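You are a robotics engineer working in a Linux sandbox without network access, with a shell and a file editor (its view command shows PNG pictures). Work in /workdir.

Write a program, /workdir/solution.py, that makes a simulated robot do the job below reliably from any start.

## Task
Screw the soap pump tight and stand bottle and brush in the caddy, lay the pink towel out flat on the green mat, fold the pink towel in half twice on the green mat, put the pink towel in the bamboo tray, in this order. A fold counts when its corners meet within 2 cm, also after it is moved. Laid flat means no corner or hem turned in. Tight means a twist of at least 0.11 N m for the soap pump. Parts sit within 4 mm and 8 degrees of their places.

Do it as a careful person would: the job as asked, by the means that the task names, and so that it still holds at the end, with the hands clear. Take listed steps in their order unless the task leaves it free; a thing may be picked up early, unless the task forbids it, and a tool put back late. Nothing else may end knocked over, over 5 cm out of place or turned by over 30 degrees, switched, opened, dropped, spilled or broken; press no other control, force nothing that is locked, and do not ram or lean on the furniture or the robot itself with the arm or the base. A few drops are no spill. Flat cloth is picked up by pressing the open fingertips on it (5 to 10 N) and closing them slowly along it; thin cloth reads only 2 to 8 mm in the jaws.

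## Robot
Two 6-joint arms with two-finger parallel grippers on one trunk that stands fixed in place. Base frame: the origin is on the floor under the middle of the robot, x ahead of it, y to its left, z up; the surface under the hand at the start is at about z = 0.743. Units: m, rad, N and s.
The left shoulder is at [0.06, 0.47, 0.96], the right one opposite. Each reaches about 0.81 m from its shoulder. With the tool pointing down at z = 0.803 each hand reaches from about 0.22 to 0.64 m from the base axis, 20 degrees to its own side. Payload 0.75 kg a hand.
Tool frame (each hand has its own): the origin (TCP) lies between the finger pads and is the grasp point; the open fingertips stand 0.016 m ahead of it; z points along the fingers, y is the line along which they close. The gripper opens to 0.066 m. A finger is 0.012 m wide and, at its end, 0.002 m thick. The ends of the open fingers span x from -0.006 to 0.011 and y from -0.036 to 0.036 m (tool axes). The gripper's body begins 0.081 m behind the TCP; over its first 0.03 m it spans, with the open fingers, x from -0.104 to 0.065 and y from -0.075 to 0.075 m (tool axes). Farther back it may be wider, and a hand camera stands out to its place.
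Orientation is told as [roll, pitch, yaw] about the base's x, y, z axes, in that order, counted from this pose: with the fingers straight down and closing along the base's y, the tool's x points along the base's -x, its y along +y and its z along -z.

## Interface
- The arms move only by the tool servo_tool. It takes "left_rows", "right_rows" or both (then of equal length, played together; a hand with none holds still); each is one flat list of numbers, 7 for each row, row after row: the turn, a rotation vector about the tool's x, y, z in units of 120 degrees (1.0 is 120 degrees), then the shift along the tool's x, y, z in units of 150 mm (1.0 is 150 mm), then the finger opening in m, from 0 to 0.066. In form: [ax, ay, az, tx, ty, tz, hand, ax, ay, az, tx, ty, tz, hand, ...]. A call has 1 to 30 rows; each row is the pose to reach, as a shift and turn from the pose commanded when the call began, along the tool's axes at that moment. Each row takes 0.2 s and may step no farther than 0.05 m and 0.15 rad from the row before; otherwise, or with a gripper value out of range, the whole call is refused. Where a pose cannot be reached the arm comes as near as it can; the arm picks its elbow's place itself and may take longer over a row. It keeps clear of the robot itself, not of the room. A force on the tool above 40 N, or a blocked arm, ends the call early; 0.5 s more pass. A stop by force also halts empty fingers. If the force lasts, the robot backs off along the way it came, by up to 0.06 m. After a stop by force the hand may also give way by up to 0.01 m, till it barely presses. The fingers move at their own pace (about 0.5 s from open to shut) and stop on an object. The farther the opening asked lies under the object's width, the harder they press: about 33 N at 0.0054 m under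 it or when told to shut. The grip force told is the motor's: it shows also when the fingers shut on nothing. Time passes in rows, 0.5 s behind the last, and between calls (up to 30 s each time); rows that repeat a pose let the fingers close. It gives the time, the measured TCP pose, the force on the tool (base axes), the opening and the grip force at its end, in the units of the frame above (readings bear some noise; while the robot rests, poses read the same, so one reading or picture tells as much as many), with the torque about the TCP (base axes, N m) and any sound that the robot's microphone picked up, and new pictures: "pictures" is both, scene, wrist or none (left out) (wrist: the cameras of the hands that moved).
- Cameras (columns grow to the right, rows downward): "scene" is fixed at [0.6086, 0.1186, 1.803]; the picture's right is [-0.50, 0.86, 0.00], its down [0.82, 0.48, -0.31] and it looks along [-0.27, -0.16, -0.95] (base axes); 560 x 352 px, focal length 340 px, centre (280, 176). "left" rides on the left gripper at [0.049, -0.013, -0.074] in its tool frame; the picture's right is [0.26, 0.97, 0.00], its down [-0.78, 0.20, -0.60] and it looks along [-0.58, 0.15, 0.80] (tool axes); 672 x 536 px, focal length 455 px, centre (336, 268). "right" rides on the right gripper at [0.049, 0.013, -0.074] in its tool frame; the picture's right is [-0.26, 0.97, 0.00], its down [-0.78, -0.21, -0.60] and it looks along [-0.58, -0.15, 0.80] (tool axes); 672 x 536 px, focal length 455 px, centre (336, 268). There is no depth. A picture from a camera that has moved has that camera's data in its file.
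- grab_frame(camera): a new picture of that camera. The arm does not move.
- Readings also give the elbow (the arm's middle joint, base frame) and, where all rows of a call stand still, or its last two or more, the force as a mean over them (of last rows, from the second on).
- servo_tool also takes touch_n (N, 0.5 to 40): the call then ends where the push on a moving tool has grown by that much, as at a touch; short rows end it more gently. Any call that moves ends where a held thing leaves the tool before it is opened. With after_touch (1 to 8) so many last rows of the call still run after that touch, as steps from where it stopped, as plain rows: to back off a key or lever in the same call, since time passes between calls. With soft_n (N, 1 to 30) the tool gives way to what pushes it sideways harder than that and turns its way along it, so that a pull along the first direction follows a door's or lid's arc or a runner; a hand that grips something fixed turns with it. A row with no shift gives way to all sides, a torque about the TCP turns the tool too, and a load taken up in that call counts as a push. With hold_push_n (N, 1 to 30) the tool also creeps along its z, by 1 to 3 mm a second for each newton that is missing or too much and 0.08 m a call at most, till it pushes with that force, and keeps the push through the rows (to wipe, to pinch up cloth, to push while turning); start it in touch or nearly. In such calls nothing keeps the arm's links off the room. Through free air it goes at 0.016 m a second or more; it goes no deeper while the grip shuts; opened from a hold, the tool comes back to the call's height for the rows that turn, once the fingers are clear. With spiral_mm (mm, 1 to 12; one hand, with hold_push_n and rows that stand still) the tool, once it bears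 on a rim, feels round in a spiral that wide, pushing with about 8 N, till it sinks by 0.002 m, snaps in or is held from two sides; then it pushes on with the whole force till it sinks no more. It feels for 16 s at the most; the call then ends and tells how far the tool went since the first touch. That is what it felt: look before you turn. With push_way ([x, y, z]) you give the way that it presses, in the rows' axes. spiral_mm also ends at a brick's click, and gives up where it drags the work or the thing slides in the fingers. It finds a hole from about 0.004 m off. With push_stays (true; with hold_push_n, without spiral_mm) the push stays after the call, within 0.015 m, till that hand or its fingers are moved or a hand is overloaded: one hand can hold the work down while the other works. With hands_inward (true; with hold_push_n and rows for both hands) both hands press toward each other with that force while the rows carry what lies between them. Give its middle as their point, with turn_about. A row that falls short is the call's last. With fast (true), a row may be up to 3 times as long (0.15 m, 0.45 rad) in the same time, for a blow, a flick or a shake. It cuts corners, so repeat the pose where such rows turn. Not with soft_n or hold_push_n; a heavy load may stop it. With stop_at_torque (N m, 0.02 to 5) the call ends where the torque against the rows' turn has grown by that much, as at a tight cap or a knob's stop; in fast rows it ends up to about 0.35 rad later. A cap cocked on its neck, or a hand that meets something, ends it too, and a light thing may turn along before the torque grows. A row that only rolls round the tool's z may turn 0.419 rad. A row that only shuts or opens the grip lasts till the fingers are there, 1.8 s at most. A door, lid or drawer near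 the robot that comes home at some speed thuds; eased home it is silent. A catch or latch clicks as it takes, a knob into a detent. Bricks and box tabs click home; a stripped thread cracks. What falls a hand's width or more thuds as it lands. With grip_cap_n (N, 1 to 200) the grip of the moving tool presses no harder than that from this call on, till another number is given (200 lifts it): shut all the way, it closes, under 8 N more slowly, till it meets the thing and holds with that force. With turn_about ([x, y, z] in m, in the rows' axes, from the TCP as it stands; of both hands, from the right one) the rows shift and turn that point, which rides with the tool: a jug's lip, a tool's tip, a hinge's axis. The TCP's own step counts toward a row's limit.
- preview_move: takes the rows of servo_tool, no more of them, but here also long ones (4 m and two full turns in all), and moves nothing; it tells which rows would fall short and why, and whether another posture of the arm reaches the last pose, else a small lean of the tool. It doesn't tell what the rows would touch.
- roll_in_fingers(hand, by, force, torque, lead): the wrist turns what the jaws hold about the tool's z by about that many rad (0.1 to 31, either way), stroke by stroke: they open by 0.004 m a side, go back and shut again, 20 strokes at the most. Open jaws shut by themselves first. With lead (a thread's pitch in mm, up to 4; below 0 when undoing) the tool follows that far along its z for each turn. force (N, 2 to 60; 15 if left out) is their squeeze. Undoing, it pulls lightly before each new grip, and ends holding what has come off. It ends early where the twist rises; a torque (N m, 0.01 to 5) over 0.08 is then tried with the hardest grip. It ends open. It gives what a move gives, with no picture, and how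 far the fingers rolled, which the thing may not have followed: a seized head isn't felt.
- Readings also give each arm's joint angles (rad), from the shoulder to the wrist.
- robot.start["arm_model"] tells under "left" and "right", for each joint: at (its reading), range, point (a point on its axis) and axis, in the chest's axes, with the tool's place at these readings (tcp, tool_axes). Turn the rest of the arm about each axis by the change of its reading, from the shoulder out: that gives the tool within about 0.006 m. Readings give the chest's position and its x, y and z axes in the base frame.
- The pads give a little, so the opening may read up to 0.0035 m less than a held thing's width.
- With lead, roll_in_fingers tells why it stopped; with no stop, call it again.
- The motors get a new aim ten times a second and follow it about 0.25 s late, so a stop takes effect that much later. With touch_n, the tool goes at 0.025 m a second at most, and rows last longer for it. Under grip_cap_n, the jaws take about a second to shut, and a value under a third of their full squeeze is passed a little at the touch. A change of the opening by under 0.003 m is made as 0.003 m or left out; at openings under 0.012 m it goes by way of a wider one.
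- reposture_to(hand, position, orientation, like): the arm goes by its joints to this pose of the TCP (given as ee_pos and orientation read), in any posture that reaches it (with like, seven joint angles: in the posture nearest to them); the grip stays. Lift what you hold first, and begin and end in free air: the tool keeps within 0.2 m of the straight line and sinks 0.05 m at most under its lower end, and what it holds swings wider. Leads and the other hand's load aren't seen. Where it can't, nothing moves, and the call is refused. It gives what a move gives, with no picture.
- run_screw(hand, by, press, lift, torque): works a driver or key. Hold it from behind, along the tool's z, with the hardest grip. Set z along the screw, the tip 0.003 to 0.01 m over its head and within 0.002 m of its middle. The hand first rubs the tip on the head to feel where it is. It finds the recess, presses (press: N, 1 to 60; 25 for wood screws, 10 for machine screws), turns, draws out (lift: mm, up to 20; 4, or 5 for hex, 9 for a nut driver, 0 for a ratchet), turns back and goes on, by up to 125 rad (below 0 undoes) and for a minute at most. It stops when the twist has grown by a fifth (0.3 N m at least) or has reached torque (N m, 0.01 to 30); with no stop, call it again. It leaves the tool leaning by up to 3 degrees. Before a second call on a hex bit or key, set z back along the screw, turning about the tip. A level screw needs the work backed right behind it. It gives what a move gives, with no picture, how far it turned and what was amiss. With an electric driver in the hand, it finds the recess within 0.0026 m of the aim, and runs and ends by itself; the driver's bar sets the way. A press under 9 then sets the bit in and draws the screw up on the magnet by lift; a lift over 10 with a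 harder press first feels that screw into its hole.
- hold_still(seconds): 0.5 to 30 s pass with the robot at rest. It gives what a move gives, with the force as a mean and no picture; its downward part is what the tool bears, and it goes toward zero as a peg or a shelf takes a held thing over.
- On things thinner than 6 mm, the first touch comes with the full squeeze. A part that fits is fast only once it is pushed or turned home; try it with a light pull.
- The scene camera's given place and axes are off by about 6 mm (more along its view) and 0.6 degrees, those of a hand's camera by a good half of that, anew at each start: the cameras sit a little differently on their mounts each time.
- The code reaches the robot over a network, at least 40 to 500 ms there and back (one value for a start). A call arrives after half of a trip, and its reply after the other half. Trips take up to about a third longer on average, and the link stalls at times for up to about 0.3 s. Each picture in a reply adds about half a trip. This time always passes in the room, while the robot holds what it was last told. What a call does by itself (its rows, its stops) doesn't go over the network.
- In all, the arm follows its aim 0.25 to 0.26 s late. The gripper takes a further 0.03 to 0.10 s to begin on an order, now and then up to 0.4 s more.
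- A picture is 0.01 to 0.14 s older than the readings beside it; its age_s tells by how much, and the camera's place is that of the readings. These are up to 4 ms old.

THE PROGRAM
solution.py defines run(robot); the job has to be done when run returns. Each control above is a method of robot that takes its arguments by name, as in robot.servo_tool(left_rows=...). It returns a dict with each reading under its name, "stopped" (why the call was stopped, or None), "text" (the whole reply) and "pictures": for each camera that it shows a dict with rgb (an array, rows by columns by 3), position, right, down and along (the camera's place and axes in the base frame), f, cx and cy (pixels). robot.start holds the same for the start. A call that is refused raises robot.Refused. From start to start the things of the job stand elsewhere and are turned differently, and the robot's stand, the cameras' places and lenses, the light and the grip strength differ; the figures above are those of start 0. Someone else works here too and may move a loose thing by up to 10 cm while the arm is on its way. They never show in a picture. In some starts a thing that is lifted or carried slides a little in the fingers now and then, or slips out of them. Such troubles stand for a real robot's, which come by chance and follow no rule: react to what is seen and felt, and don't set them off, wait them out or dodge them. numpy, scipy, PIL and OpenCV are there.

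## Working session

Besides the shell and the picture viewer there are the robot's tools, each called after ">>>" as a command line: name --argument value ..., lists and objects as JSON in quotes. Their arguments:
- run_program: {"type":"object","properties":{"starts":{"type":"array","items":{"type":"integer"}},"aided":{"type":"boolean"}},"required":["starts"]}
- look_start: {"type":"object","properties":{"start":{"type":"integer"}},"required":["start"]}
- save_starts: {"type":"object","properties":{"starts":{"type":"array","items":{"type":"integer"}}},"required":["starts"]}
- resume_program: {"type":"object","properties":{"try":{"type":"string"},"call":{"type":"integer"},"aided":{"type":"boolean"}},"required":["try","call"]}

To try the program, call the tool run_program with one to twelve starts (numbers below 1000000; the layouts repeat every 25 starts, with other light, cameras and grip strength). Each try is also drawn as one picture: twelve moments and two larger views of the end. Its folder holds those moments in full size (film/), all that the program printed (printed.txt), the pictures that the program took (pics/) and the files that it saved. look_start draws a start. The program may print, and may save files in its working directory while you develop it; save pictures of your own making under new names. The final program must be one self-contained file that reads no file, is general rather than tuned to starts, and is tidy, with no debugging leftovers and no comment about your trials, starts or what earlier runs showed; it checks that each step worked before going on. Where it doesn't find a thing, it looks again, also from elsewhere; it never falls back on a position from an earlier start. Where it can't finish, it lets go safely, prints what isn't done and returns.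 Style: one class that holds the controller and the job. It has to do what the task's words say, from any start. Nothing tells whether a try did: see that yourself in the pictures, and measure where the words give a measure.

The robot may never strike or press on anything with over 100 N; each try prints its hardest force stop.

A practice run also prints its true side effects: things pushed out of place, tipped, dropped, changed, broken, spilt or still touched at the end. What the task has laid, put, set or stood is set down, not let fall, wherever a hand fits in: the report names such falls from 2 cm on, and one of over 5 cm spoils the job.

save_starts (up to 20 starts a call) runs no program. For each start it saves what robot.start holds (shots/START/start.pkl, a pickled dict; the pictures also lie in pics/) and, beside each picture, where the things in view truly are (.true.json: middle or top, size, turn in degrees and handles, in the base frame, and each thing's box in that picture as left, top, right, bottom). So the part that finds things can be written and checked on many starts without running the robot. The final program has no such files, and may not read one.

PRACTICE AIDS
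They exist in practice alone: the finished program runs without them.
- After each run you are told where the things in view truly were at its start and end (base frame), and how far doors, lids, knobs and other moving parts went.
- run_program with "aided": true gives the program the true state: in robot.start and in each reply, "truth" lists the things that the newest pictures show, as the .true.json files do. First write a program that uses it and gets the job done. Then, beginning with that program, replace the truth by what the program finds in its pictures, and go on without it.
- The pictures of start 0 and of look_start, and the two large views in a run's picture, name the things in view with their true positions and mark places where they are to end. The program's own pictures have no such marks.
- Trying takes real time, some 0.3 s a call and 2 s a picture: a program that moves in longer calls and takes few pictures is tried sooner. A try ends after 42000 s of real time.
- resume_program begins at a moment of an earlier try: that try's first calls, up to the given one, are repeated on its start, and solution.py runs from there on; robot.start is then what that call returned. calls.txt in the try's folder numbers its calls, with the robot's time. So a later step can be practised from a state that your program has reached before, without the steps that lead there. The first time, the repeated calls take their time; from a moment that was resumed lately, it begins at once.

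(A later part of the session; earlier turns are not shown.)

```bash
cd /workdir/dev && cat src/c_cloth.py; sed -n 1,80p src/a_head.py
```

```text
# ---------------------------------------------------------------- the towel in pictures

def finger_mask(view):
    """The part of a hand camera's picture that its own fingers hide."""
    mask = np.zeros(view.rgb.shape[:2], np.uint8)
    if view.name != "scene":
        for edges in finger_edges(view.opening).reshape(2, 3, 2, 3):
            ends = project(view.mount, edges)
            far = ends[:, 0] + 2000 * unit(ends[:, 1] - ends[:, 0])
            cv2.fillConvexPoly(mask, cv2.convexHull(np.int32([ends[0, 0], ends[2, 0], far[0], far[2]])), 1)
    return cv2.dilate(mask, np.ones((13, 13), np.uint8)) > 0


def pink_mask(view):
    bright, red, blue = colours(view.rgb, view.white)
    pink = (red > 0.12) & (red + blue > 0.14) & (blue > -0.12) & (bright * np.expm1(red) > 0.05)
    return (opened(pink, 3) > 0) & ~finger_mask(view)


def cloth_map(views, z):
    """Two maps of the table: where the towel is, and where it surely is not. Later views overrule earlier ones."""
    cloth, bare = np.zeros((2,) + GRID.shape[:2], bool)
    for view in views:
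        pixels = project(view, GRID + z * UP)
        pink = pink_mask(view)
        bright = colours(view.rgb, view.white)[0]
        clear = ((green_mask(view.rgb, view.white) > 0) | (bright > 0.5)) & ~finger_mask(view)
        known = cv2.morphologyEx((clear | pink).astype(np.uint8), cv2.MORPH_CLOSE, np.ones((7, 7), np.uint8))
        known = within(pink, pixels) & (sample(known.astype(np.float32), pixels) > 0.99)
        pink = sample(pink.astype(np.float32), pixels) > 0.5
        cloth, bare = np.where(known, pink, cloth), np.where(known, ~pink, bare)
    parts = blobs(cloth, 150)
    if not parts:
        raise RuntimeError("the towel is not in view")
    return binary_fill_holes(parts[0]), bare


def cloth_tip(cloth, direction, near=None):
    """The point of the cloth that lies farthest in a direction, and the way from it into the cloth."""
    points = GRID[cloth]
    if near is not None:
        points = points[norm(points[:, :2] - near[:2]) < 0.06]
    if len(points) < 50:
        raise RuntimeError("the towel's corner is not in view")
    for _ in range(2):
        tip = points[np.argsort(points @ direction)[-3:]].mean(0)
        direction = unit(tip - points[norm(points - tip) < 0.035].mean(0))
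        points = points[norm(points - tip) < 0.05]
    return tip, -direction


def edge_strength(view, start, direction, z):
    """How clearly an edge runs across the cloth from a point, about in a direction."""
    image = np.log(cv2.GaussianBlur(view.rgb.sum(2, dtype=np.float32), (0, 0), 0.6) + 10)
    inside = cv2.erode(pink_mask(view).astype(np.uint8), np.ones((5, 5), np.uint8)).astype(np.float32)
    best = 0.0
    for angle in heading(direction) + np.radians(np.arange(-14, 15)):
        pixels = project(view, at_height(start, z) + np.arange(0.015, 0.06, 0.002)[:, None, None] * level(angle)
                         + np.arange(-0.008, 0.0081, 0.002)[:, None] * level(angle + np.pi / 2))
        bends = np.diff(sample(image, pixels), 2) * sample(inside, pixels).min(1, keepdims=True)
        best = max(best, np.abs(np.median(bends, 0)).max())
    return best


def top_flap(view, middle):
    """Of a towel laid down by two opposite corners: the side on which the upper flap's tip lies, and that tip.

    The upper flap's edge runs on across the lower one from the notch between the two tips."""
    cloth = cloth_map([view], MAT_Z + LAYER)[0]
    tips = {hand: cloth_tip(cloth & (SIDE[hand] * (GRID[..., 1] - middle) > 0), level(np.pi - 0.35 * SIDE[hand]))[0]
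            for hand in HANDS}
    rim = GRID[tuple(np.int32(outline(cloth)).T[::-1])]
    span = tips["left"] - tips["right"]
    share, depth = (rim - tips["right"]) @ span / (span @ span), (rim - tips["right"]) @ np.cross(unit(span), UP)
    notch = rim[np.argmax(np.where((share > 0.2) & (share < 0.8) & (depth < 0.11), depth, -1))]
    hand = max(HANDS, key=lambda hand: edge_strength(view, notch, notch - tips[hand], MAT_Z + LAYER))
    return hand, tips[hand]


def sheet_of(cloth):
    """The smallest rectangle round the cloth: its pose and size, and the cloth's own corners in it."""
    points = GRID[cloth] + MAT_Z * UP
    axes = about_z(wrap(np.radians(cv2.minAreaRect(np.float32(points[:, :2]))[2]), np.pi / 2))
    local = points @ axes
    low, high = np.percentile(local, [0.5, 99.5], axis=0)
    corners = {(i, k): points[np.argsort(local @ [i, k, 0])[-3:]].mean(0) for i in (-1, 1) for k in (-1, 1)}
    return SimpleNamespace(middle=axes @ (low + high) / 2, axes=axes, size=(high - low)[:2] / 0.99 + CELL,
                           corners=corners, points=points, area=len(points) * CELL ** 2)


def corner_angle(sheet, corner):
    """The angle between the cloth's two edges at a corner."""
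    distance = norm(sheet.points - sheet.corners[corner])
    return np.sum((distance > 0.04) & (distance < 0.08)) * CELL ** 2 / ((0.08 ** 2 - 0.04 ** 2) / 2)


def has_open_edge(sheet, side):
    """Whether a whole long edge with two free corners lies within reach on the near (-1) or far (1) side."""
    length = norm(sheet.corners[side, 1] - sheet.corners[side, -1])
    return (sheet.area > 0.58 * TOWEL.prod() and abs(length - TOWEL[1] + 0.015) < 0.035
            and all(1.25 < corner_angle(sheet, (side, k)) < 2.0 and sheet.corners[side, k][0] > 0.22 for k in (-1, 1)))


def lies_flat(sheet):
    """Whether the cloth shows the towel's full size, with four sharp corners."""
    gaps = [norm(corner - sheet.middle - sheet.axes @ [i * TOWEL[0] / 2, k * TOWEL[1] / 2, 0])
            for (i, k), corner in sheet.corners.items()]
    return sheet.area > 0.975 * TOWEL.prod() and max(gaps) < 0.016


def stack_corner(view, guess, ways):
    """Near a guess, between hems that face two ways: the corner of the top layer, and that of all layers together.

    Seen from the top layer outward, its hem is the first place where the picture darkens sharply."""
    steps = np.arange(-0.08, 0.06, 0.0005)
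    pixels = project(view, guess + steps[:, None, None] * ways[0] + steps[:, None] * ways[1])
    shade = np.log(sample(view.rgb.sum(2, dtype=np.float32), pixels) + 10)
    bare = sample(pink_mask(view).astype(np.float32), pixels) < 0.5
    if bare[40:70, 40:70].mean() > 0.3 or bare[-30:, -30:].mean() < 0.7:
        raise RuntimeError("the towel's corner is not where it should be")
    hems = []
    for shade, bare in ((shade.T, bare.T), (shade, bare)):
        fall = np.maximum(-gaussian_filter(shade, (3, 1.3), order=(0, 1)), 0)
        sharp = fall - (np.roll(fall, 5, 1) + np.roll(fall, -5, 1)) / 2 > 0.016
        last = np.argmax(bare & (steps > -0.05), 1)
        hems.append(steps[[np.minimum(np.argmax((sharp | bare) & (steps > -0.05), 1) + 2, last), last]])
    corners = np.full((2, 2), -0.025)
    for k in (0, 1) * 3:
        along = steps - corners[0, 1 - k]
        for layer, band in enumerate((np.abs(along + 0.015) < 0.01, np.abs(along + 0.024) < 0.012)):
            places, reach = hems[k][layer, band], along[band]
            half = len(places) // 2
            slant = np.median((places[-half:] - places[:half]) / (reach[-half:] - reach[:half]))
            corners[layer, k] = np.clip(np.median(places - np.clip(slant, -0.2, 0.2) * reach), -0.04, 0.055)
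    return guess + corners[0] @ ways, guess + corners.max(0) @ ways


def layer_corners(view, centre, ways, facing):
    """The sharp corners in the cloth's outline that face about one way, as places along two ways from a point."""
    steps = np.arange(-0.06, 0.06, 0.0005)
    pixels = project(view, centre + steps[:, None, None] * ways[1] + steps[:, None] * ways[0])
    parts = blobs(cv2.GaussianBlur(sample(pink_mask(view).astype(np.float32), pixels), (0, 0), 1) > 0.5, 500)
    if not parts:
        raise RuntimeError("the towel's corner is not where it should be")
    rim = steps[0] + 0.0005 * outline(parts[0])
    before, after = unit(rim - np.roll(rim, 6, 0)), unit(np.roll(rim, -6, 0) - rim)
    bend = np.arctan2(before[:, 1] * after[:, 0] - before[:, 0] * after[:, 1], np.sum(before * after, 1))
    sharp = (bend > 0.8) & (bend == maximum_filter1d(bend, 9, mode="wrap"))
    return rim[sharp & (np.abs(rim).max(1) < 0.045) & (unit(before - after) @ facing > 0.5)]


def corner_spread(view, outer, ways, *known):
    """Seen from above: the greatest distance among the corners that show in the outline and others that are known."""
    corners = np.vstack([layer_corners(view, outer, ways, [0.7, 0.7]), (np.array(known) - outer) @ ways.T])
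    return norm(corners[:, None] - corners).max()


def shows_all_layers(view, middle):
    """Seen from the side: whether corners stand out over one another, from the top of the stack down to its foot."""
    ways = np.array([np.cross(unit(at_height(middle - view.position, 0)), UP), -UP])
    corners = layer_corners(view, middle, ways, [0.95, 0.3])
    return (len(corners) > 1 and np.ptp(corners[:, 0]) < CORNERS_MEET and np.ptp(corners[:, 1]) > 2 * LAYER
            and corners[:, 1].max() > -1.4 * LAYER)


def creased_share(view, corner, ways):
    """How much of the top of the folded towel, inward from a corner, shows a hem or a sharp crease."""
    steps = np.arange(0.02, 0.1, 0.001)
    pixels = project(view, corner - steps[:, None, None] * ways[0] - steps[:, None] * ways[1])
    shade = np.log(sample(view.rgb.sum(2, dtype=np.float32), pixels) + 10)
    hidden = (sample(finger_mask(view).astype(np.float32), pixels) > 0) | ~within(view.rgb, pixels)
    return np.mean((gaussian_gradient_magnitude(shade, 1) > 0.02) & ~binary_dilation(hidden, iterations=4))


def lowest_ray(view):
    """The line of sight to the lowest point of the hanging towel."""
    parts = blobs(pink_mask(view), 500)
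    if not parts:
        raise RuntimeError("the towel slipped from the fingers")
    ray = unit(rays(view, outline(parts[0])))
    return view.position, unit(ray[np.argsort(ray[:, 2])[:8]].mean(0))


def hanging_middle(view, tip, way, height):
    """The hanging towel's tip, shifted across a way of approach toward the middle of the cloth within a height over it."""
    ray = rays(view, np.argwhere(pink_mask(view))[::7, ::-1])
    offsets = view.position + ray * ((tip - view.position) @ way / (ray @ way))[:, None] - tip
    across = np.cross(way, UP)
    aside = np.r_[0, offsets[(offsets[:, 2] < height) & (norm(offsets) < 0.07)] @ across]
    return tip + np.clip(aside.mean(), -0.016, 0.016) * across


def meeting_point(lines, weights):
    """The point nearest to several lines, each given as (origin, direction)."""
    across = [weight * (np.eye(3) - np.outer(way, way)) for (_, way), weight in zip(lines, weights)]
    return np.linalg.solve(sum(across), sum(matrix @ origin for matrix, (origin, _) in zip(across, lines)))
"""Screws the pump on the soap bottle, fills the caddy, then spreads, folds and stows the towel."""
from contextlib import suppress
from itertools import combinations
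from types import SimpleNamespace

import cv2
import numpy as np
from scipy.ndimage import (binary_dilation, binary_fill_holes, gaussian_filter, gaussian_filter1d,
                           gaussian_gradient_magnitude, map_coordinates, maximum_filter1d)
from scipy.optimize import least_squares
from scipy.spatial.transform import Rotation

STEPS = ("screw the soap pump tight", "stand the bottle in the caddy", "stand the brush in the caddy",
         "lay the towel out flat", "fold the towel twice", "put the towel in the tray")
HANDS = ("left", "right")
SIDE = {"left": 1.0, "right": -1.0}
UP = np.array([0.0, 0.0, 1.0])
DOWNWARD = np.diag([-1.0, 1.0, -1.0])
OPEN = 0.066
TIP = 0.0165                # fingertips ahead of the TCP
PAD_X = 0.0025              # middle of the pads along the tool's x
TABLE_Z, MAT_Z = 0.740, 0.743
MAT_HALF = np.array([0.185, 0.26])
TRAY_HALF = np.array([0.145, 0.105])
TOWEL = np.array([0.297, 0.435])
LAYER = 0.006               # thickness of the towel
CORNERS_MEET = 0.018        # the 2 cm that are allowed, less the cameras' error
INSET = 0.018               # of a grip from the corner of the towel
FINGERTIP = np.array([0.0035, 0.0, TIP])
TIGHT = 0.21                # N m on the wrist: the twist that is asked for, and the joint's own friction
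PRESS = 0.005               # aiming this far under a surface presses it with about 7 N
SAFE_Z = 0.94               # above everything on the table
PLATFORM_X, PLATFORM_Z = 0.175, 0.84
BASE_RADIUS = 0.1           # kept free round each shoulder
CELL = 0.002                # of the map of the table
GRID = np.stack(np.meshgrid(np.arange(0.17, 0.87, CELL), np.arange(-0.64, 0.46, CELL), 0.0, indexing="ij"), -1)[:, :, 0]

# Straight edges of a finger as the hand's camera sees them (tool axes, y counted from the pad).
FINGER_EDGES = np.array([[[-1.25, 0.0, 16.5], [-21.7, 5.67, -40.0]],
                         [[-1.25, 0.0, 16.5], [2.8, 0.0, 16.7]],
                         [[8.42, 2.24, 16.9], [16.0, 17.8, -20.0]]]) / 1000
# Joint angles from which a hand's camera sees several edges of the mat.
SURVEY_POSTURES = np.array([[1.0, -0.3, 2.3, 0.0, 0.5, 2.0], [0.3, 0.6, 0.8, 0.9, 1.6, 1.5],
                            [1.1, -0.3, 2.3, -0.8, 1.0, 0.0], [0.0, 0.5, 1.4, 0.6, 1.9, -1.1],
                            [0.1, -0.7, 2.5, 0.5, 0.7, -2.6]])
PARK_POSTURE = np.array([-0.5, -0.45, 1.95, 0.0, 1.55, 0.0])
# Spots on the mat that suit the arms' reach: for the bottle, for whatever lies, and for small things that stand.
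BOTTLE_SPOT, LYING_SPOT, STANDING_SPOT = np.array([[0.31, 0.03, MAT_Z], [0.35, 0.175, MAT_Z], [0.45, 0.11, MAT_Z]])
SPARE_SPOTS = np.array([[0.27, -0.08, MAT_Z], [0.41, -0.04, MAT_Z]])


# ---------------------------------------------------------------- geometry

def turn(vector):
    return cv2.Rodrigues(np.asarray(vector, float))[0]


def turn_of(matrix):
    return Rotation.from_matrix(matrix).as_rotvec()


def turn_between(first, second):
    axis = np.cross(first, second)
    return unit(axis) * np.arctan2(norm(axis), first @ second)


def resampled(rows, count):
    """So many rows in even steps along these, without the first."""
    times = np.linspace(0, len(rows) - 1, count + 1)[1:]
    return np.array([np.interp(times, np.arange(len(rows)), column) for column in rows.T]).T


def about_z(angle):
    c, s = np.cos(angle), np.sin(angle)
    return np.array([[c, -s, 0], [s, c, 0], [0, 0, 1]])


def about_y(angle):
    c, s = np.cos(angle), np.sin(angle)
    return np.array([[c, 0, s], [0, 1, 0], [-s, 0, c]])
```

```bash
cd /workdir/runs; ls | grep -E "^04[0-3]|^038"| tr '\n' ' '; echo; for d in 043_start115*; do echo == $d; grep -E "FOLD|TRAY|PRESSED|VIEW" $d/printed.txt | cut -c1-200; done
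```

```text
038_start760 038_start805 038_start900 038_start901 038_start902 038_start903 038_start904 038_start906 038_start907 038_start908 038_start909 038_start919 040_start1011 040_start1012 040_start1013 040_start1014 040_start1015 040_start1016 040_start1017 040_start1018 040_start1019 040_start1020 040_start1021 040_start1022 042_start1100 042_start1101 042_start1102 042_start1103 042_start1104 042_start1105 042_start1106 042_start1107 042_start1108 042_start1109 042_start1110 042_start1114 043_start1102 043_start1103 043_start1106 043_start1109 043_start1111 043_start1112 043_start1113 043_start1150 043_start1151 043_start1152 043_start1153 043_start1154 
== 043_start1150
[197.5 r 476] FOLD1 [[6, -8, 10], [3, -1, 16]]
[233.1 r 545] FOLD2 12.0 [[0, 0, 0], [3, 0, 7], [10, -2, 15], [2, 7, 19]]
[273.9 r 649] VIEW 68 [456.5, -456.8, 746.0] [472.2, -458.1, 746.0] 15.7 19.4 0.010
[282.6 r 669] PRESSED 22.0 [[0, 0, 0], [-9, -9, 2], [-2, 5, 6], [-13, -14, 8]]
[288.2 r 679] VIEW 73 [457.7, -457.8, 746.0] [471.0, -459.9, 746.0] 13.5 21.2 0.005
[297.3 r 701] PRESSED 19.7 [[0, 0, 0], [-8, -7, 7], [0, 7, 12], [-10, -10, 18]]
[302.9 r 711] VIEW 78 [458.0, -461.4, 746.0] [467.5, -461.8, 746.0] 9.5 19.3 0.010
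[531.9 r1370] FOLD1 [[2, -13, 12], [12, -4, 22]]
[567.7 r1439] FOLD2 20.6 [[0, 0, 0], [5, -4, 13], [-1, 7, 14], [-5, 14, 21]]
[736.7 r1875] FOLD1 [[-2, -13, 10], [6, -12, 15]]
[772.3 r1953] FOLD2 12.8 [[0, 0, 0], [5, -11, 7], [10, -8, 15], [9, -4, 23]]
[816.8 r2089] VIEW 200 [458.8, -455.4, 746.0] [467.0, -462.8, 746.0] 11.1 7.9 0.017
[825.8 r2110] PRESSED 12.1 [[0, 0, 0], [5, 1, 11], [5, 11, 13], [-3, 8, 26]]
[831.4 r2120] VIEW 205 [463.0, -458.3, 746.0] [470.0, -463.9, 746.0] 8.9 5.0 0.010
[840.4 r2140] PRESSED 11.7 [[0, 0, 0], [5, 0, 3], [6, 10, 7], [2, 5, 10]]
[846.2 r2150] VIEW 210 [462.9, -458.9, 746.0] [469.4, -464.4, 746.0] 8.5 5.2 0.008
[1155.6 r3148] FOLD1 [[5, -13, 14], [15, -2, 19]]
[1191.5 r3223] FOLD2 18.4 [[0, 0, 0], [12, -2, 11], [2, 4, 15], [-4, 7, 19]]
[1237.2 r3357] VIEW 300 [451.9, -451.0, 746.0] [463.4, -453.1, 746.0] 11.8 10.7 0.009
[1246.0 r3381] PRESSED 17.0 [[0, 0, 0], [-1, 16, 3], [-8, 4, 4], [-9, 1, 10]]
[1251.7 r3390] VIEW 305 [456.7, -454.4, 746.0] [465.7, -457.1, 746.0] 9.4 7.0 0.008
[1260.7 r3410] PRESSED 17.9 [[0, 0, 0], [-2, 17, 5], [-9, 4, 9], [-10, 1, 16]]
[1266.3 r3419] VIEW 310 [457.6, -458.1, 746.0] [467.3, -460.8, 746.0] 10.1 8.6 0.009
[1533.0 r4204] FOLD1 [[214, -6, 22], [219, -5, 27]]
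== 043_start1151
[281.9 r 720] FOLD1 [[9, -7, 6], [1, 3, 18]]
[317.0 r 790] FOLD2 17.0 [[0, 0, 0], [1, 3, 6], [7, -7, 16], [-5, 5, 17]]
[366.1 r 908] VIEW 87 [447.0, -458.5, 746.0] [461.0, -458.9, 746.0] 14.0 16.4 0.010
[375.0 r 930] PRESSED 14.8 [[0, 0, 0], [2, 2, 6], [13, 7, 8], [3, -2, 18]]
[380.7 r 941] VIEW 92 [451.4, -460.8, 746.0] [462.5, -463.4, 746.0] 11.3 17.1 0.004
[389.6 r 959] PRESSED 15.0 [[0, 0, 0], [3, 0, 2], [14, 5, 2], [5, -7, 10]]
[395.1 r 968] VIEW 97 [453.0, -462.4, 746.0] [462.6, -464.8, 746.0] 9.9 17.2 0.004
[714.2 r1953] FOLD1 [[10, -4, 16], [3, 4, 19]]
[749.2 r2024] FOLD2 16.8 [[0, 0, 0], [1, 7, 10], [6, -9, 21], [-1, 6, 20]]
[789.6 r2140] VIEW 185 [448.7, -455.0, 746.0] [465.9, -456.8, 746.0] 17.4 11.6 0.010
[798.5 r2162] PRESSED 14.0 [[0, 0, 0], [-2, 3, 4], [12, 4, 6], [1, 3, 15]]
[804.1 r2171] VIEW 190 [449.5, -460.4, 746.0] [465.0, -461.7, 746.0] 15.5 14.6 0.004
[812.7 r2193] PRESSED 15.1 [[0, 0, 0], [-2, 3, 6], [13, 5, 12], [-1, 1, 19]]
[818.2 r2204] VIEW 195 [451.9, -460.9, 746.0] [467.9, -462.5, 746.0] 16.1 16.6 0.002
[1360.4 r3858] FOLD1 [[13, -3, 15], [2, 3, 11]]
[1396.3 r3946] FOLD2 26.2 [[0, 0, 0], [3, 5, 5], [17, -10, 14], [0, 10, 18]]
== 043_start1152
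[269.8 r 743] FOLD1 [[54, -5, 26], [0, -6, 19]]
[539.5 r1474] FOLD1 [[-8, -11, 18], [-8, -2, 14]]
[741.4 r2071] FOLD1 [[-1, -10, 18], [5, -4, 11]]
[775.1 r2142] FOLD2 12.8 [[0, 0, 0], [4, -2, 6], [-6, 6, 11], [0, 6, 24]]
[823.9 r2281] VIEW 194 [448.0, -456.3, 746.0] [448.7, -456.9, 746.0] 0.9 1.9 0.013
[832.3 r2301] PRESSED 5.4 [[0, 0, 0], [-1, 5, 4], [-3, 0, 8], [0, 1, 14]]
[837.9 r2311] VIEW 199 [451.3, -460.6, 746.0] [452.4, -461.1, 746.0] 1.2 1.5 0.009
[846.2 r2330] PRESSED 5.7 [[0, 0, 0], [0, 5, 7], [-4, 1, 14], [0, 3, 22]]
[851.5 r2340] VIEW 204 [451.4, -462.5, 746.0] [452.9, -463.0, 746.0] 1.6 1.1 0.008
[1138.8 r3262] FOLD1 [[-2, -15, 18], [-5, 1, 15]]
[1173.6 r3340] FOLD2 9.1 [[0, 0, 0], [-8, 1, 7], [-9, -1, 13], [-6, 6, 23]]
[1216.7 r3436] VIEW 292 [470.4, -448.8, 746.0] [474.9, -457.0, 746.0] 9.3 4.5 0.040
[1225.1 r3454] PRESSED 5.8 [[0, 0, 0], [1, -3, 8], [5, -1, 14], [0, 2, 23]]
[1230.4 r3461] VIEW 297 [468.4, -454.1, 746.0] [473.2, -457.5, 746.0] 5.8 2.8 0.032
[1238.8 r3475] PRESSED 6.3 [[0, 0, 0], [2, -4, 5], [6, -2, 11], [3, 0, 17]]
[1244.2 r3483] VIEW 302 [468.9, -454.0, 746.0] [473.2, -457.8, 746.0] 5.7 2.8 0.028
== 043_start1153
[191.1 r 417] FOLD1 [[9, -7, 14], [1, -4, 11]]
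[226.7 r 486] FOLD2 18.4 [[0, 0, 0], [2, 0, 6], [10, -5, 17], [-2, 9, 22]]
[454.3 r1102] FOLD1 [[1, -12, 18], [-12, 15, 6]]
[490.1 r1170] FOLD2 27.5 [[0, 0, 0], [-8, 9, 9], [-16, 16, 5], [-15, 23, 20]]
[842.4 r2336] FOLD1 [[8, -7, 18], [-1, -3, 7]]
[877.8 r2405] FOLD2 16.2 [[0, 0, 0], [-1, -1, 6], [-2, -8, 13], [-8, 7, 18]]
[923.8 r2523] VIEW 220 [503.8, -451.8, 746.0] [514.3, -451.8, 746.0] 10.6 16.1 0.009
[932.2 r2542] PRESSED 16.1 [[0, 0, 0], [2, 3, 6], [6, 9, 10], [-2, -5, 15]]
[937.6 r2551] VIEW 225 [504.1, -455.1, 746.0] [516.0, -455.1, 746.0] 11.9 18.3 0.003
[945.2 r2565] PRESSED 18.4 [[0, 0, 0], [4, 4, 2], [7, 11, 5], [-2, -5, 9]]
[950.6 r2573] VIEW 230 [507.4, -455.0, 746.0] [518.9, -455.8, 746.0] 11.5 18.3 0.005
[1417.5 r3976] FOLD1 [[-4, -10, 4], [-1, -2, 13]]
[1453.6 r4050] FOLD2 9.8 [[0, 0, 0], [-2, 0, 6], [2, -9, 19], [2, 0, 26]]
[1494.0 r4174] VIEW 350 [510.8, -446.8, 746.0] [518.5, -446.8, 746.0] 7.7 10.7 0.004
[1502.8 r4197] PRESSED 18.1 [[0, 0, 0], [4, 2, 1], [11, -1, 4], [6, -16, 6]]
== 043_start1154
[249.3 r 617] FOLD1 [[-8, -14, 13], [-2, -2, 21]]
[288.1 r 691] FOLD2 15.3 [[0, 0, 0], [-6, -1, 5], [0, -13, 11], [8, 0, 24]]
[476.9 r1174] FOLD1 [[4, -14, 18], [8, -6, 14]]
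[514.8 r1250] FOLD2 9.5 [[0, 0, 0], [7, -6, 5], [9, -3, 12], [4, 0, 26]]
[562.7 r1380] VIEW 126 [515.4, -453.7, 746.0] [517.7, -464.3, 746.0] 10.9 13.3 0.009
[572.7 r1398] PRESSED 21.4 [[0, 0, 0], [5, 14, 3], [4, 21, 5], [7, 11, 12]]
[578.8 r1407] VIEW 131 [516.2, -457.4, 746.0] [517.8, -467.0, 746.0] 9.7 15.2 0.008
[587.7 r1425] PRESSED 23.1 [[0, 0, 0], [6, 16, 4], [7, 22, 7], [9, 10, 14]]
[593.9 r1435] VIEW 136 [515.3, -459.7, 746.0] [517.8, -468.0, 746.0] 8.7 14.3 0.011
[960.0 r2635] FOLD1 [[-3, -9, 16], [2, -9, 17]]
[997.8 r2722] FOLD2 14.6 [[0, 0, 0], [0, -8, 7], [4, -14, 12], [4, -2, 23]]
[1045.2 r2879] VIEW 232 [509.4, -453.5, 746.0] [516.9, -463.6, 746.0] 12.5 12.0 0.018
[1054.1 r2906] PRESSED 13.0 [[0, 0, 0], [0, -1, 6], [6, 9, 18], [-5, 11, 22]]
[1060.1 r2918] VIEW 237 [512.6, -455.7, 746.0] [522.3, -466.3, 746.0] 14.3 13.1 0.012
[1069.8 r2942] PRESSED 11.3 [[0, 0, 0], [0, -1, 5], [8, 7, 11], [-3, 8, 13]]
[1075.7 r2952] VIEW 242 [512.5, -456.2, 746.0] [522.6, -467.1, 746.0] 14.8 12.4 0.017
[1413.2 r3984] FOLD1 [[-3, -13, 18], [2, -8, 4]]
[1451.5 r4063] FOLD2 9.2 [[0, 0, 0], [2, -7, 3], [0, -4, 11], [4, 2, 29]]
[1495.2 r4190] VIEW 330 [524.2, -445.0, 746.0] [523.8, -467.6, 746.0] 22.5 23.9 0.011
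```

```bash
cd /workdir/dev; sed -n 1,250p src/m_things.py
```

```text
    # ------------------------------------------------------------ finding the small things

    def drawn(self, view, *shapes):
        """The part of a picture that these things cover, with a margin."""
        parts = [placed(self.things[shape.name], part) for shape in shapes if shape.name in self.things
                 for part in shape.parts + shape.bulk]
        return cv2.dilate(silhouette(view, parts).view(np.uint8), np.ones((7, 7), np.uint8)) > 0

    def notice(self, view, shape, track=False):
        """Notes where a thing rests, if a picture shows it. Tracking, its last pose is tried first."""
        last, pose, quality = self.things.get(shape.name), None, 0
        hidden = self.drawn(view, *[CADDY] * (shape is PUMP))
        if track:
            pose, quality = fit_outline(view, shape, last, CLOSE_BY, hidden)
            pose = at_height(pose[0], last[0][2]), pose[1]
        if quality < (0.4 if track and not stands(last) and shape is not PUMP else 0.75):
            pose = find(view, shape, self.mat, hidden, self.retrying, last if track else None) or (pose if quality > 0.55 else None)
            if pose is not None and shape in (PUMP, DISPENSER) and stands(pose) and view.name != "scene":
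                pose = pose[0], facing_nozzle(view, pose[0] + (shape is DISPENSER) * SCREWED)
        if pose is not None:
            self.things[shape.name] = pose
        self.seen(shape, pose, quality)
        return pose is not None

    def middle(self, shape):
        return placed(self.things[shape.name], shape.middle)

    def locate(self, shape):
        """Looks for a thing where it was last, then with the scene camera, then all over the table."""
        def close_look(spot):
            distance = norm((spot - self.arm["left"].links.shoulder)[:2])
            return self.notice(self.watch("left", spot, 0.3, np.clip(2 * distance - 0.45, 0, 0.4)), shape, shape is FILLED)

        if shape.name in self.things and close_look(self.middle(shape)):
            return
        self.park("left")
        if self.notice(self.look("scene"), shape) and close_look(self.middle(shape)):
            return
        for x, y in ((0.3, 0.4), (0.47, 0.4), (0.64, 0.4), (0.64, 0.22), (0.47, 0.22), (0.3, 0.22), (0.3, 0.03), (0.47, 0.03)):
            if close_look(np.array([x, y, TABLE_Z + 0.03])) and close_look(self.middle(shape)):
                return
        raise RuntimeError(f"the {shape.name} was not found")

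    # ------------------------------------------------------------ taking, carrying and setting down

    def columns(self, but):
        """Upright cylinders (x, y, top, radius) that hold the small things, except one."""
        return np.array([[*placed(pose, np.array(middle)) + radius * UP, radius] for name, pose in self.things.items()
                         if SHAPES[name] is not but for middle, radius in SHAPES[name].columns]).reshape(-1, 4)

    def has_room(self, position, axes, opening, shape, margin, hand="left"):
        """Whether a hand can come to a pose from above without touching anything but a thing."""
        joints = self.solve(hand, position, axes)
        if (not all(self.within_reach(hand, position + rise * UP, axes) for rise in (0, 0.035))
                or abs(joints[4]) < 0.15 or abs(joints[5]) > 2.7
                or any(alike((position, axes), pose, 0.08, 0.2) for pose in self.arm[hand].refused)):
            return False
        points, columns = placed((position, axes), gripper_points(opening)), self.columns(shape)
        beside = norm(points[:, None, :2] - columns[:, :2]) - columns[:, 3]
        platform = np.maximum(points[:, 0] - PLATFORM_X, points[:, 2] - PLATFORM_Z)
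        own_base = norm((points - self.arm[hand].links.shoulder)[:, :2]) - BASE_RADIUS
        return (np.all(np.maximum(beside, 2 * (points[:, 2:] - columns[:, 2])) > margin)
                and platform.min() > 0.012 + margin / 2 and own_base.min() > margin
                and points[:, 2].min() > ground_height(self.mat, position) + 0.001)

    def upright_grips(self, shape, feet, grip, opening):
        """Tool poses with one common lean that hold a round thing standing at each of several places."""
        for margin in (0.014, 0.007, 0.0):
            for lean in np.radians(sorted(range(-32, 53, 4), key=lambda lean: abs(lean - 1))):
                poses = []
                for foot in feet:
                    frames = (tool_axes(self.outward("left", foot) + spin, lean)
                              for spin in np.radians(sorted(range(-135, 136, 15), key=abs)))
                    options = ((foot + grip[0] * UP - axes @ [PAD_X, 0, grip[1]], axes) for axes in frames)
                    poses.append(next((pose for pose in options if self.has_room(*pose, opening, shape, margin)), None))
                if all(poses):
                    return poses
        raise RuntimeError(f"there is no room to hold the {shape.name}")

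    def collar_grip(self, shape, pose, height):
        """A tool pose over the pump's collar, with the nozzle between the fingers."""
        out = self.outward("left", pose[0])
        for _, axes in leanings(out + wrap(heading(pose[1][:, 0]) - out, np.pi), out, 30):
            if stands(pose) and self.has_room(pose[0] + height * UP, axes, 0.055, shape, 0.002):
                return pose[0] + height * UP, axes
        raise RuntimeError(f"there is no room to hold the {shape.name}")

    def waist_grip(self, shape, pose):
        """A tool pose that holds a lying thing across its waist."""
        waist, along = placed(pose, shape.waist[0] * UP), heading(pose[1][:, 2])
        options = sorted(((cost + 1.5 * abs(off), axes)
                          for off in ((0, -15, 15, -30, 30, -75, 75) if shape is PUMP else (0, -12, 12))
                          for cost, axes in leanings(along + np.radians(off), self.outward("left", waist), 45)),
                         key=lambda option: option[0])
        for margin in (0.008, 0.0):
            for _, axes in options:
                for rise in np.arange(0, 0.26 * shape.waist[1], 0.003):
                    position = waist + rise * UP - axes @ [PAD_X, 0, 0.007]
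                    if not stands(pose) and self.has_room(position, axes, shape.waist[1] + 0.017, shape, margin):
                        return position, axes
        raise RuntimeError(f"there is no room to hold the {shape.name}")

    def take(self, shape, plan, opening, force, hover):
        """Grips a thing with the left hand as a plan for its pose says, following it if it is moved meanwhile."""
        for _ in range(5):
            first = self.things[shape.name]
            spot, frame = plan(first)
            self.travel("left", self.pulled_in("left", spot - hover * frame[:, 2] + 0.012 * frame[:, 0], frame), frame, opening)
            for _ in range(2):
                if not self.notice(self.look("left"), shape, track=True):
                    self.locate(shape)
                    break
                if not alike(first, self.things[shape.name], 0.007, 0.25):
                    break
                swing = about_z(heading((self.things[shape.name][1] @ first[1].T)[:, 0]))
                position, axes = self.middle(shape) + swing @ (spot - placed(first, shape.middle)), swing @ frame
                self.move("left", position - 0.8 * hover * axes[:, 2], axes)
            else:
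                return self.close_on(shape, position, axes, force)
        raise RuntimeError(f"the {shape.name} could not be approached")

    def close_on(self, shape, position, axes, force):
        """The last stretch of a grip, corrected by a look between the fingers."""
        expected = self.things[shape.name]
        stopped = self.move("left", position, axes, step=0.012)
        pose, quality = fit_outline(self.look("left"), shape, expected, CLOSE_BY, reach=0.005)
        self.seen(shape, pose, quality)
        if stopped or (quality < 0.4 and stands(expected)):
            raise RuntimeError(f"the {shape.name} is not between the fingers")
        if quality < 0.4:
            pose = expected
        shift = placed(pose, shape.middle) - placed(expected, shape.middle)
        self.move("left", position + np.clip(shift, [-0.01, -0.01, 0], 0.01))
        self.settle("left", 0.0012, 0.002, 4)
        origin, frame = in_frame(self.pose("left"), pose)
        width = self.set_fingers("left", 0.0, 7, grip_cap_n=force)
        self.say("grip", shape.name, mm(width), mm(origin))
        if abs(width - (shape.width if stands(pose) else shape.waist[1])) > 0.005:
            raise RuntimeError(f"the {shape.name} could not be gripped")
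        self.held = origin - np.array([0, origin[1] - frame[1, 2] * (origin @ frame[:, 2]), 0]), frame
        self.cargo, self.things[shape.name] = shape, pose

    def foot(self):
        return placed(self.pose("left"), self.held[0])

    def check_hold(self):
        shape = self.cargo
        self.things[shape.name] = compose(self.pose("left"), self.held)
        if self.width("left") < shape.width - 0.008:
            self.cargo = None
            raise RuntimeError(f"the {shape.name} slipped from the fingers")

    def turned_like(self, axes):
        """The left tool's axes, turned about the vertical to face the way these do."""
        first = self.goal("left")[1]
        return about_z(heading((axes @ first.T)[:, 0])) @ first

    def carry(self, position, axes):
        """Carries the held thing to above a tool pose, by the way on which it can stay lowest."""
        shape, (start, first) = self.cargo, self.goal("left")
        columns, swing = self.columns(shape), heading((axes @ first.T)[:, 0])
        spin = self.spin("left") + swing - wrap(self.outward("left", position) - self.outward("left", start))
        swing += wrap(spin) - spin
        body = placed(compose((start, first), self.held), np.vstack(shape.parts + shape.bulk))
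        under, radius = start[2] - body[:, 2].min(), norm((body - self.foot())[:, :2]).max()
        shares = np.linspace(0, 1, 2 + int(max(norm(position - start) / 0.022, abs(swing) / 0.12)))
        frames = [about_z(share * swing) @ first for share in shares]
        aside = np.cross(unit(at_height(position - start, 0)), UP)
        options = []
        for bow in np.linspace(-0.16, 0.16, 9):
            points = start + shares[:, None] * (position - start) + bow * np.sin(np.pi * shares)[:, None] * aside
            feet = points + [frame @ self.held[0] for frame in frames]
            near = norm(feet[:, None, :2] - columns[:, :2]) < columns[:, 3] + radius + 0.02
            floor = np.where(near, columns[:, 2], MAT_Z).max(1, initial=MAT_Z) + 0.015 + under
            floor[-1] = max(floor[-1], position[2])
            points[:, 2] = (floor - 0.02 * np.maximum(np.abs(np.subtract.outer(*[np.arange(len(floor))] * 2)) - 1, 0)).max(1)
            fine = all(self.has_room(point, frame, shape.width, shape, 0.004) for point, frame in zip(points[1:-1], frames[1:-1]))
            options.append((points[:, 2].mean() + 0.05 * abs(bow) + (not fine), points))
        cost, points = min(options, key=lambda option: option[0])
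        if cost > 1.5:
            points = options[4][1]
            points[:, 2] = np.maximum(points[:, 2], columns[:, 2].max() + 0.015 + under)
        path = []
        for point, frame in zip(points, frames):
            path += self.line("left", self.pulled_in("left", point, frame), frame, 0.033, path[-1] if path else None)
        stopped = self.follow({"left": path})
        self.check_hold()
        if stopped:
            raise RuntimeError(f"the way of the {shape.name} was blocked")

    def put_down(self, foot, axes=None):
        """Carries the held thing's foot to a spot of the mat and sets it down there."""
        here, first = self.goal("left")
        if axes is None:
            swing = self.outward("left", foot) - self.outward("left", here) - self.spin("left")
            frames = [about_z(swing + extra) @ first for extra in np.radians(sorted(range(-135, 136, 15), key=abs))]
            axes = next((frame for frame in frames
                         if self.has_room(foot - frame @ self.held[0], frame, OPEN, self.cargo, 0.005)), frames[0])
        self.carry(foot - axes @ self.held[0], axes)
        self.set_down(foot - axes @ self.held[0])

    def set_down(self, position):
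        """Lowers what the left hand holds until it rests, and lets go."""
        shape = self.cargo
        self.check_hold()
        self.move("left", position + 0.008 * UP, step=0.01)
        self.settle("left", 0.003, 0.002, 2)
        self.check_hold()
        self.move("left", position - 0.001 * UP, step=0.003, free=False)
        self.things[shape.name] = compose((position, self.goal("left")[1]), self.held)
        self.let_go()

    def let_go(self):
        """Opens the left hand and draws it back from what stands between its fingers."""
        self.cargo = None
        self.set_fingers("left", min(OPEN, max(self.arm["left"].opening, self.width("left") + 0.022)), 4)
        here, axes = self.goal("left")
        if here[2] < SAFE_Z:
            self.move("left", self.pulled_in("left", here - 0.07 * axes[:, 2], axes), step=0.02)

    def recover(self):
        """After a step has failed: sets down what is held, and gets both hands clear."""
        if self.cargo:
            upright = stands(self.things[self.cargo.name])
            self.resync("left")
            with suppress(RuntimeError):
                self.put_down(standing_spot(self.cargo) if upright else LYING_SPOT + lying_height(self.cargo) * UP)
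        self.let_go()
        if self.goal("right")[0][2] < SAFE_Z:
            self.release_bottle()

    # ------------------------------------------------------------ fitting one thing into another

    def sight(self, base, mouth):
        """Measures the held thing and another in one picture. Returns the offset from its foot to a spot of the other."""
        shape, view = self.cargo, self.look("left")
        self.check_hold()
        pose, quality = fit_outline(view, shape, self.things[shape.name], IN_HAND, reach=0.005)
        self.seen(shape, pose, quality, self.things[shape.name])
        if quality > 0.6:
            self.things[shape.name], self.held = pose, in_frame(self.pose("left"), pose)
        hidden = self.drawn(view, *(other for other in SHAPES.values() if other not in (base, CADDY)))
        origin, axes = self.things[base.name]
        origin = at_height(origin, max(origin[2], ground_height(self.mat, origin) - 0.0007))
        pose, quality = fit_outline(view, base, (origin, axes), CLOSE_BY * [1, 1, 0.5, 1, 1, 0.3], hidden)
        self.seen(base, pose, quality, self.things[base.name])
        if quality > 0.3:
            self.things[base.name] = pose
        elif base is FILLED:
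```

```bash
cd /workdir/dev && sed -n 250,500p src/m_things.py
```

```text
        elif base is FILLED:
            quality = fit_outline(view, DISPENSER, self.in_hole(DISPENSER, base), CLOSE_BY / 2, self.drawn(view, shape), 0.004)[1] / 2
        return placed(self.things[base.name], mouth) - self.foot(), quality

    def press_down(self, distance):
        """Lowers the left hand in short steps straight over its spot, until it has gone so far or bears on something."""
        spot = self.goal("left")[0]
        aim = spot.copy()
        for height in np.arange(0.004, distance + 0.008, 0.004):
            aim[2] = spot[2] - height
            stopped = self.move("left", aim, step=0.0021, free=False)
            drift = self.pose("left")[0] - at_height(spot, aim[2])
            if stopped or drift[2] > 0.006:
                return
            aim -= np.clip(0.5 * drift, -0.0008, 0.0008)

    def seat(self, base, mouth, axes, depth, play, aside=0.0):
        """Brings the held thing's foot over an opening of another thing and lowers it in by a depth."""
        def aim(offset):
            frame = self.goal("left")[1]
            frame = turn(turn_between((frame @ self.held[1])[:, 2], UP)) @ frame
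            return placed(self.things[base.name], mouth) + offset - frame @ self.held[0], frame

        axes = self.turned_like(axes)
        self.carry(placed(self.things[base.name], mouth) + 0.025 * UP + aside * axes[:, 0] - axes @ self.held[0], axes)
        self.set_fingers("left", 0.0, 4)
        if self.sight(base, mouth)[1] < 0.3:
            raise RuntimeError(f"the {base.name} is not where it was")
        for nudge in ([0, 0, 0], [0, 0, 0], [1, 0, 0], [-1, 0, 0], [0, 1, 0], [0, -1, 0]):
            self.move("left", *aim(0.014 * UP), step=0.02)
            self.sight(base, mouth)
            self.move("left", *aim(0.005 * UP + play * axes @ nudge), step=0.005)
            self.settle("left", 0.0006, 0.003, 6)
            self.say("settled", mm(self.pose("left")[0] - self.goal("left")[0])); self.truth_line(self.cargo, base)
            self.press_down(depth + 0.005)
            sunk = self.sight(base, mouth)[0]
            self.say("sunk", mm(sunk)); self.truth_line(self.cargo, base)
            if sunk[2] > 0.3 * depth:
                return
        raise RuntimeError(f"the {self.cargo.name} does not go into its place")

    # ------------------------------------------------------------ the pump, the bottle and the brush

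    def move_bottle(self, spot):
        def grips(pose):
            return self.upright_grips(BOTTLE, [pose[0], spot], (0.06, 0.0), OPEN)

        self.take(BOTTLE, lambda pose: grips(pose)[0], OPEN, 25, 0.085)
        self.put_down(spot)

    def take_pump(self):
        self.take(PUMP, lambda pose: self.collar_grip(PUMP, pose, COLLAR_GRIP), 0.055, 30, 0.065)

    def lay_outward(self, shape):
        """Moves a lying thing to the mat, with its top pointing away from the left shoulder as far as the wrist can turn it."""
        self.take(shape, lambda pose: self.waist_grip(shape, pose), shape.waist[1] + 0.017, 15 if shape is PUMP else 25, 0.07)
        facing = heading(-self.unleaned("left")[:, 0])
        spin = np.clip(wrap(facing - heading(self.things[shape.name][1][:, 2])), -2.5, 2.5)
        axes = about_z(self.outward("left", LYING_SPOT) + spin - facing) @ self.goal("left")[1]
        foot = LYING_SPOT - shape.waist[0] * axes @ self.held[1][:, 2]
        self.put_down(at_height(foot, MAT_Z + lying_height(shape)), axes)

    def stand_up(self, shape):
        """Takes a lying thing with the hand leaning back, and swings it upright."""
        pose, spot = self.things[shape.name], standing_spot(shape)
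        axes = tool_axes(heading(pose[1][:, 2]), np.radians(-38))
        position = placed(pose, shape.waist[0] * UP) - axes @ [PAD_X, 0, 0.008]
        self.travel("left", position - 1.3 * shape.waist[1] * axes[:, 2], axes, min(shape.waist[1] + 0.019, OPEN))
        self.close_on(shape, position, axes, 10 if shape is PUMP else 25)
        frame = tool_axes(self.outward("left", spot), np.radians(50))
        body = placed(self.held, np.vstack(shape.parts + shape.bulk))
        end = at_height(spot - frame @ self.held[0], MAT_Z - (body @ frame.T)[:, 2].min())
        path = self.line("left", position + 0.03 * UP)
        self.follow({"left": path + self.line("left", end + 0.025 * UP, frame, start=path[-1])})
        self.set_down(end)

    def set_upright(self, shape):
        """Finds a thing, and stands it on the mat if it lies."""
        for _ in range(5):
            self.locate(shape)
            pose = self.things[shape.name]
            if stands(pose):
                return
            aside = wrap(heading(pose[1][:, 2]) - self.outward("left", LYING_SPOT))
            if abs(aside) < 0.3 and norm((placed(pose, shape.waist[0] * UP) - LYING_SPOT)[:2]) < 0.025:
                self.stand_up(shape)
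            else:
                self.lay_outward(shape)
        raise RuntimeError(f"the {shape.name} does not come to stand")

    def hold_bottle(self, shape):
        """The right hand grips the bottle from the side. It looks for it, unless the left hand holds it by its pump."""
        pose = self.things[shape.name]
        axes = tool_axes(self.outward("right", pose[0]) + 0.35, np.radians(85))
        grip = 0.066 * UP - axes @ [PAD_X, 0, 0.004]
        self.travel("right", pose[0] + grip - 0.08 * axes[:, 2] + 0.005 * UP, axes, OPEN)
        for back in (0.04, 0.0):
            if shape is BOTTLE:
                pose, quality = fit_outline(self.look("right"), shape, pose, CLOSE_BY * [1, 1, 1.5, 3, 3, 1], reach=0.012)
                self.seen(shape, pose, quality, self.things[shape.name])
                if quality < 0.35:
                    raise RuntimeError("the soap bottle is not where it was")
            self.move("right", pose[0] + grip - back * axes[:, 2], step=0.012)
        self.settle("right", tries=3)
        if abs(self.set_fingers("right", 0.0, 7, grip_cap_n=25) - BOTTLE.width) > 0.005:
            raise RuntimeError("the soap bottle could not be held")

    def release_bottle(self):
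        self.set_fingers("right", OPEN)
        here, axes = self.goal("right")
        self.move("right", here - 0.08 * axes[:, 2], step=0.02)
        self.move("right", at_height(self.goal("right")[0], SAFE_Z))
        self.park("right")

    def clear_bottle_spot(self):
        """Where the pump has fallen close to the bottle's spot, moves the bottle aside and then the pump away."""
        self.locate(PUMP)
        pump, upright = self.middle(PUMP), stands(self.things[PUMP.name])
        room = 0.125 if upright else 0.085
        if norm((pump - BOTTLE_SPOT)[:2]) > room:
            return
        if norm((pump - self.middle(BOTTLE))[:2]) < room:
            self.move_bottle(max(SPARE_SPOTS, key=lambda spot: norm(spot - pump)))
        if upright:
            self.take_pump()
            self.put_down(STANDING_SPOT)
        else:
            self.lay_outward(PUMP)

    def put_on_pump(self):
        """Brings the bottle and the pump to the mat, where both hands reach them, and seats the pump on the bottle's neck."""
        self.set_upright(BOTTLE)
        if self.retrying:
            self.clear_bottle_spot()
        if norm((self.things[BOTTLE.name][0] - BOTTLE_SPOT)[:2]) > 0.02:
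            self.move_bottle(BOTTLE_SPOT)
        self.set_upright(PUMP)
        self.take_pump()
        self.hold_bottle(BOTTLE)
        yaw = self.outward("left", BOTTLE_SPOT) + 0.5
        self.seat(BOTTLE, NECK - 0.0019 * level(yaw) @ self.things[BOTTLE.name][1], tool_axes(yaw), 0.0065, 0.0012)
        del self.things[PUMP.name]
        self.things[DISPENSER.name] = self.things.pop(BOTTLE.name)

    def take_dispenser(self):
        self.take(DISPENSER, lambda pose: self.collar_grip(DISPENSER, pose, SCREWED[2] + COLLAR_GRIP), 0.055, 30, 0.06)

    def regrip_collar(self, collar, back):
        """Opens the left hand, turns it back by an angle, and takes the collar anew with the fingers upright."""
        self.set_fingers("left", OPEN)
        self.move("left", collar, self.unleaned("left"))
        self.roll("left", -back)
        if not self.arm["left"].sure:
            self.resync("left")
        self.move("left", collar, self.unleaned("left"))
        self.settle("left", 0.0012, 0.002, 3)
        if abs(self.set_fingers("left", 0.0, 6, grip_cap_n=30) - PUMP.width) > 0.005:
            raise RuntimeError("the soap pump could not be gripped")
        self.move("left", collar - 0.003 * UP, free=False)

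    def twist(self):
        """The torque with which the pump's collar resists being turned on."""
        if not -0.005 < self.width("left") - PUMP.width < 0.002:
            raise RuntimeError("the fingers are not on the soap pump's collar")
        axes = forward(self.arm["left"].links, self.read_joints("left"))[1]
        self.say("twist %.2f" % (-axes[:, 2] @ self.reading["left_ft_torque"]), mm(self.pose("left")[0]), mm(self.width("left")), "room %.2f" % self.roll_room("left")[1], (self.reading["stopped"] or "")[:70]); self.truth_line(PUMP, BOTTLE)
        return -axes[:, 2] @ self.reading["left_ft_torque"]

    def tighten(self, collar):
        """Screws the seated pump tight: in long strokes while it runs freely, then in small steps until it resists.

        The hand goes back by half turns, which keep the nozzle between its fingers."""
        if norm(self.goal("left")[1][:2, 2]) > 0.05:
            self.regrip_collar(collar, 0.0)
        free_steps, twists = 0, [0.0, 0.0]
        for _ in range(50):
            if self.roll_room("left")[1] < 0.15 + 0.5 * (free_steps > 0):
                self.regrip_collar(collar, np.pi)
                free_steps = min(free_steps, 0)
            elif self.width("left") < PUMP.width - 0.0015:
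                self.regrip_collar(collar, 0.0)
            if free_steps > 0:
                stopped = self.roll("left", self.roll_room("left")[1] - 0.6, 0.2, stop_at_torque=0.12)[1]
                free_steps = -3 if stopped else 0
            else:
                self.roll("left", 0.15)
            twists.append(min(self.twist(), 2 * TIGHT))
            if np.mean(twists[-3:]) > TIGHT:
                return
            free_steps += twists[-1] < TIGHT / 2
        raise RuntimeError("the soap pump does not get tight")

    def screw_on_pump(self):
        if DISPENSER.name in self.things:
            self.set_upright(DISPENSER)
            self.take_dispenser()
            self.cargo = None
            self.hold_bottle(DISPENSER)
            rim = self.foot() + SCREWED + 0.004 * UP
        else:
            self.put_on_pump()
            self.cargo = None
            rim = self.foot() - 0.002 * UP
        self.state("on")
        self.tighten(rim + COLLAR_GRIP * UP)
        self.let_go()
        self.release_bottle()

    def in_hole(self, shape, caddy):
        return placed(self.things[caddy.name], HOLES[shape.name] - 0.026 * UP), np.eye(3)

    def stand_in_caddy(self, shape, caddy):
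        def grips(pose):
            return self.upright_grips(shape, [pose[0], self.in_hole(shape, caddy)[0] + 0.002 * UP], (0.055, 0.006), 0.05)

        self.locate(caddy)
        self.set_upright(shape)
        if shape is BRUSH:
            self.take(shape, lambda pose: grips(pose)[0], 0.05, 25, 0.06)
            axes = grips(self.things[shape.name])[1][1]
        else:
            self.take_dispenser()
            out = self.outward("left", self.in_hole(shape, caddy)[0])
            axes = tool_axes(out + wrap(heading(self.things[caddy.name][1][:, 1]) - out, np.pi))
        self.seat(caddy, HOLES[shape.name], axes, 0.026, 0.003, 0.03)
        self.let_go()
        place = self.in_hole(shape, caddy)
        pose, quality = fit_outline(self.look("left"), shape, place, CLOSE_BY)
        self.seen(shape, pose, quality, place)
        if quality < 0.5 or norm(pose[0] - place[0]) > 0.012:
            raise RuntimeError(f"the {shape.name} does not stand in the caddy")

    def fill_caddy(self):
        scene = self.look("scene")
        for shape in (CADDY, BOTTLE, BRUSH, PUMP):
            self.notice(scene, shape)
        self.persist(self.recover, self.screw_on_pump)
        self.steps_done = 1
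        self.state("tight")
        self.persist(self.recover, self.stand_in_caddy, DISPENSER, CADDY)
        self.steps_done = 2
        del self.things[DISPENSER.name]
        self.things[FILLED.name] = self.things.pop(CADDY.name)
        self.persist(self.recover, self.stand_in_caddy, BRUSH, FILLED)
        self.rise("left")
```

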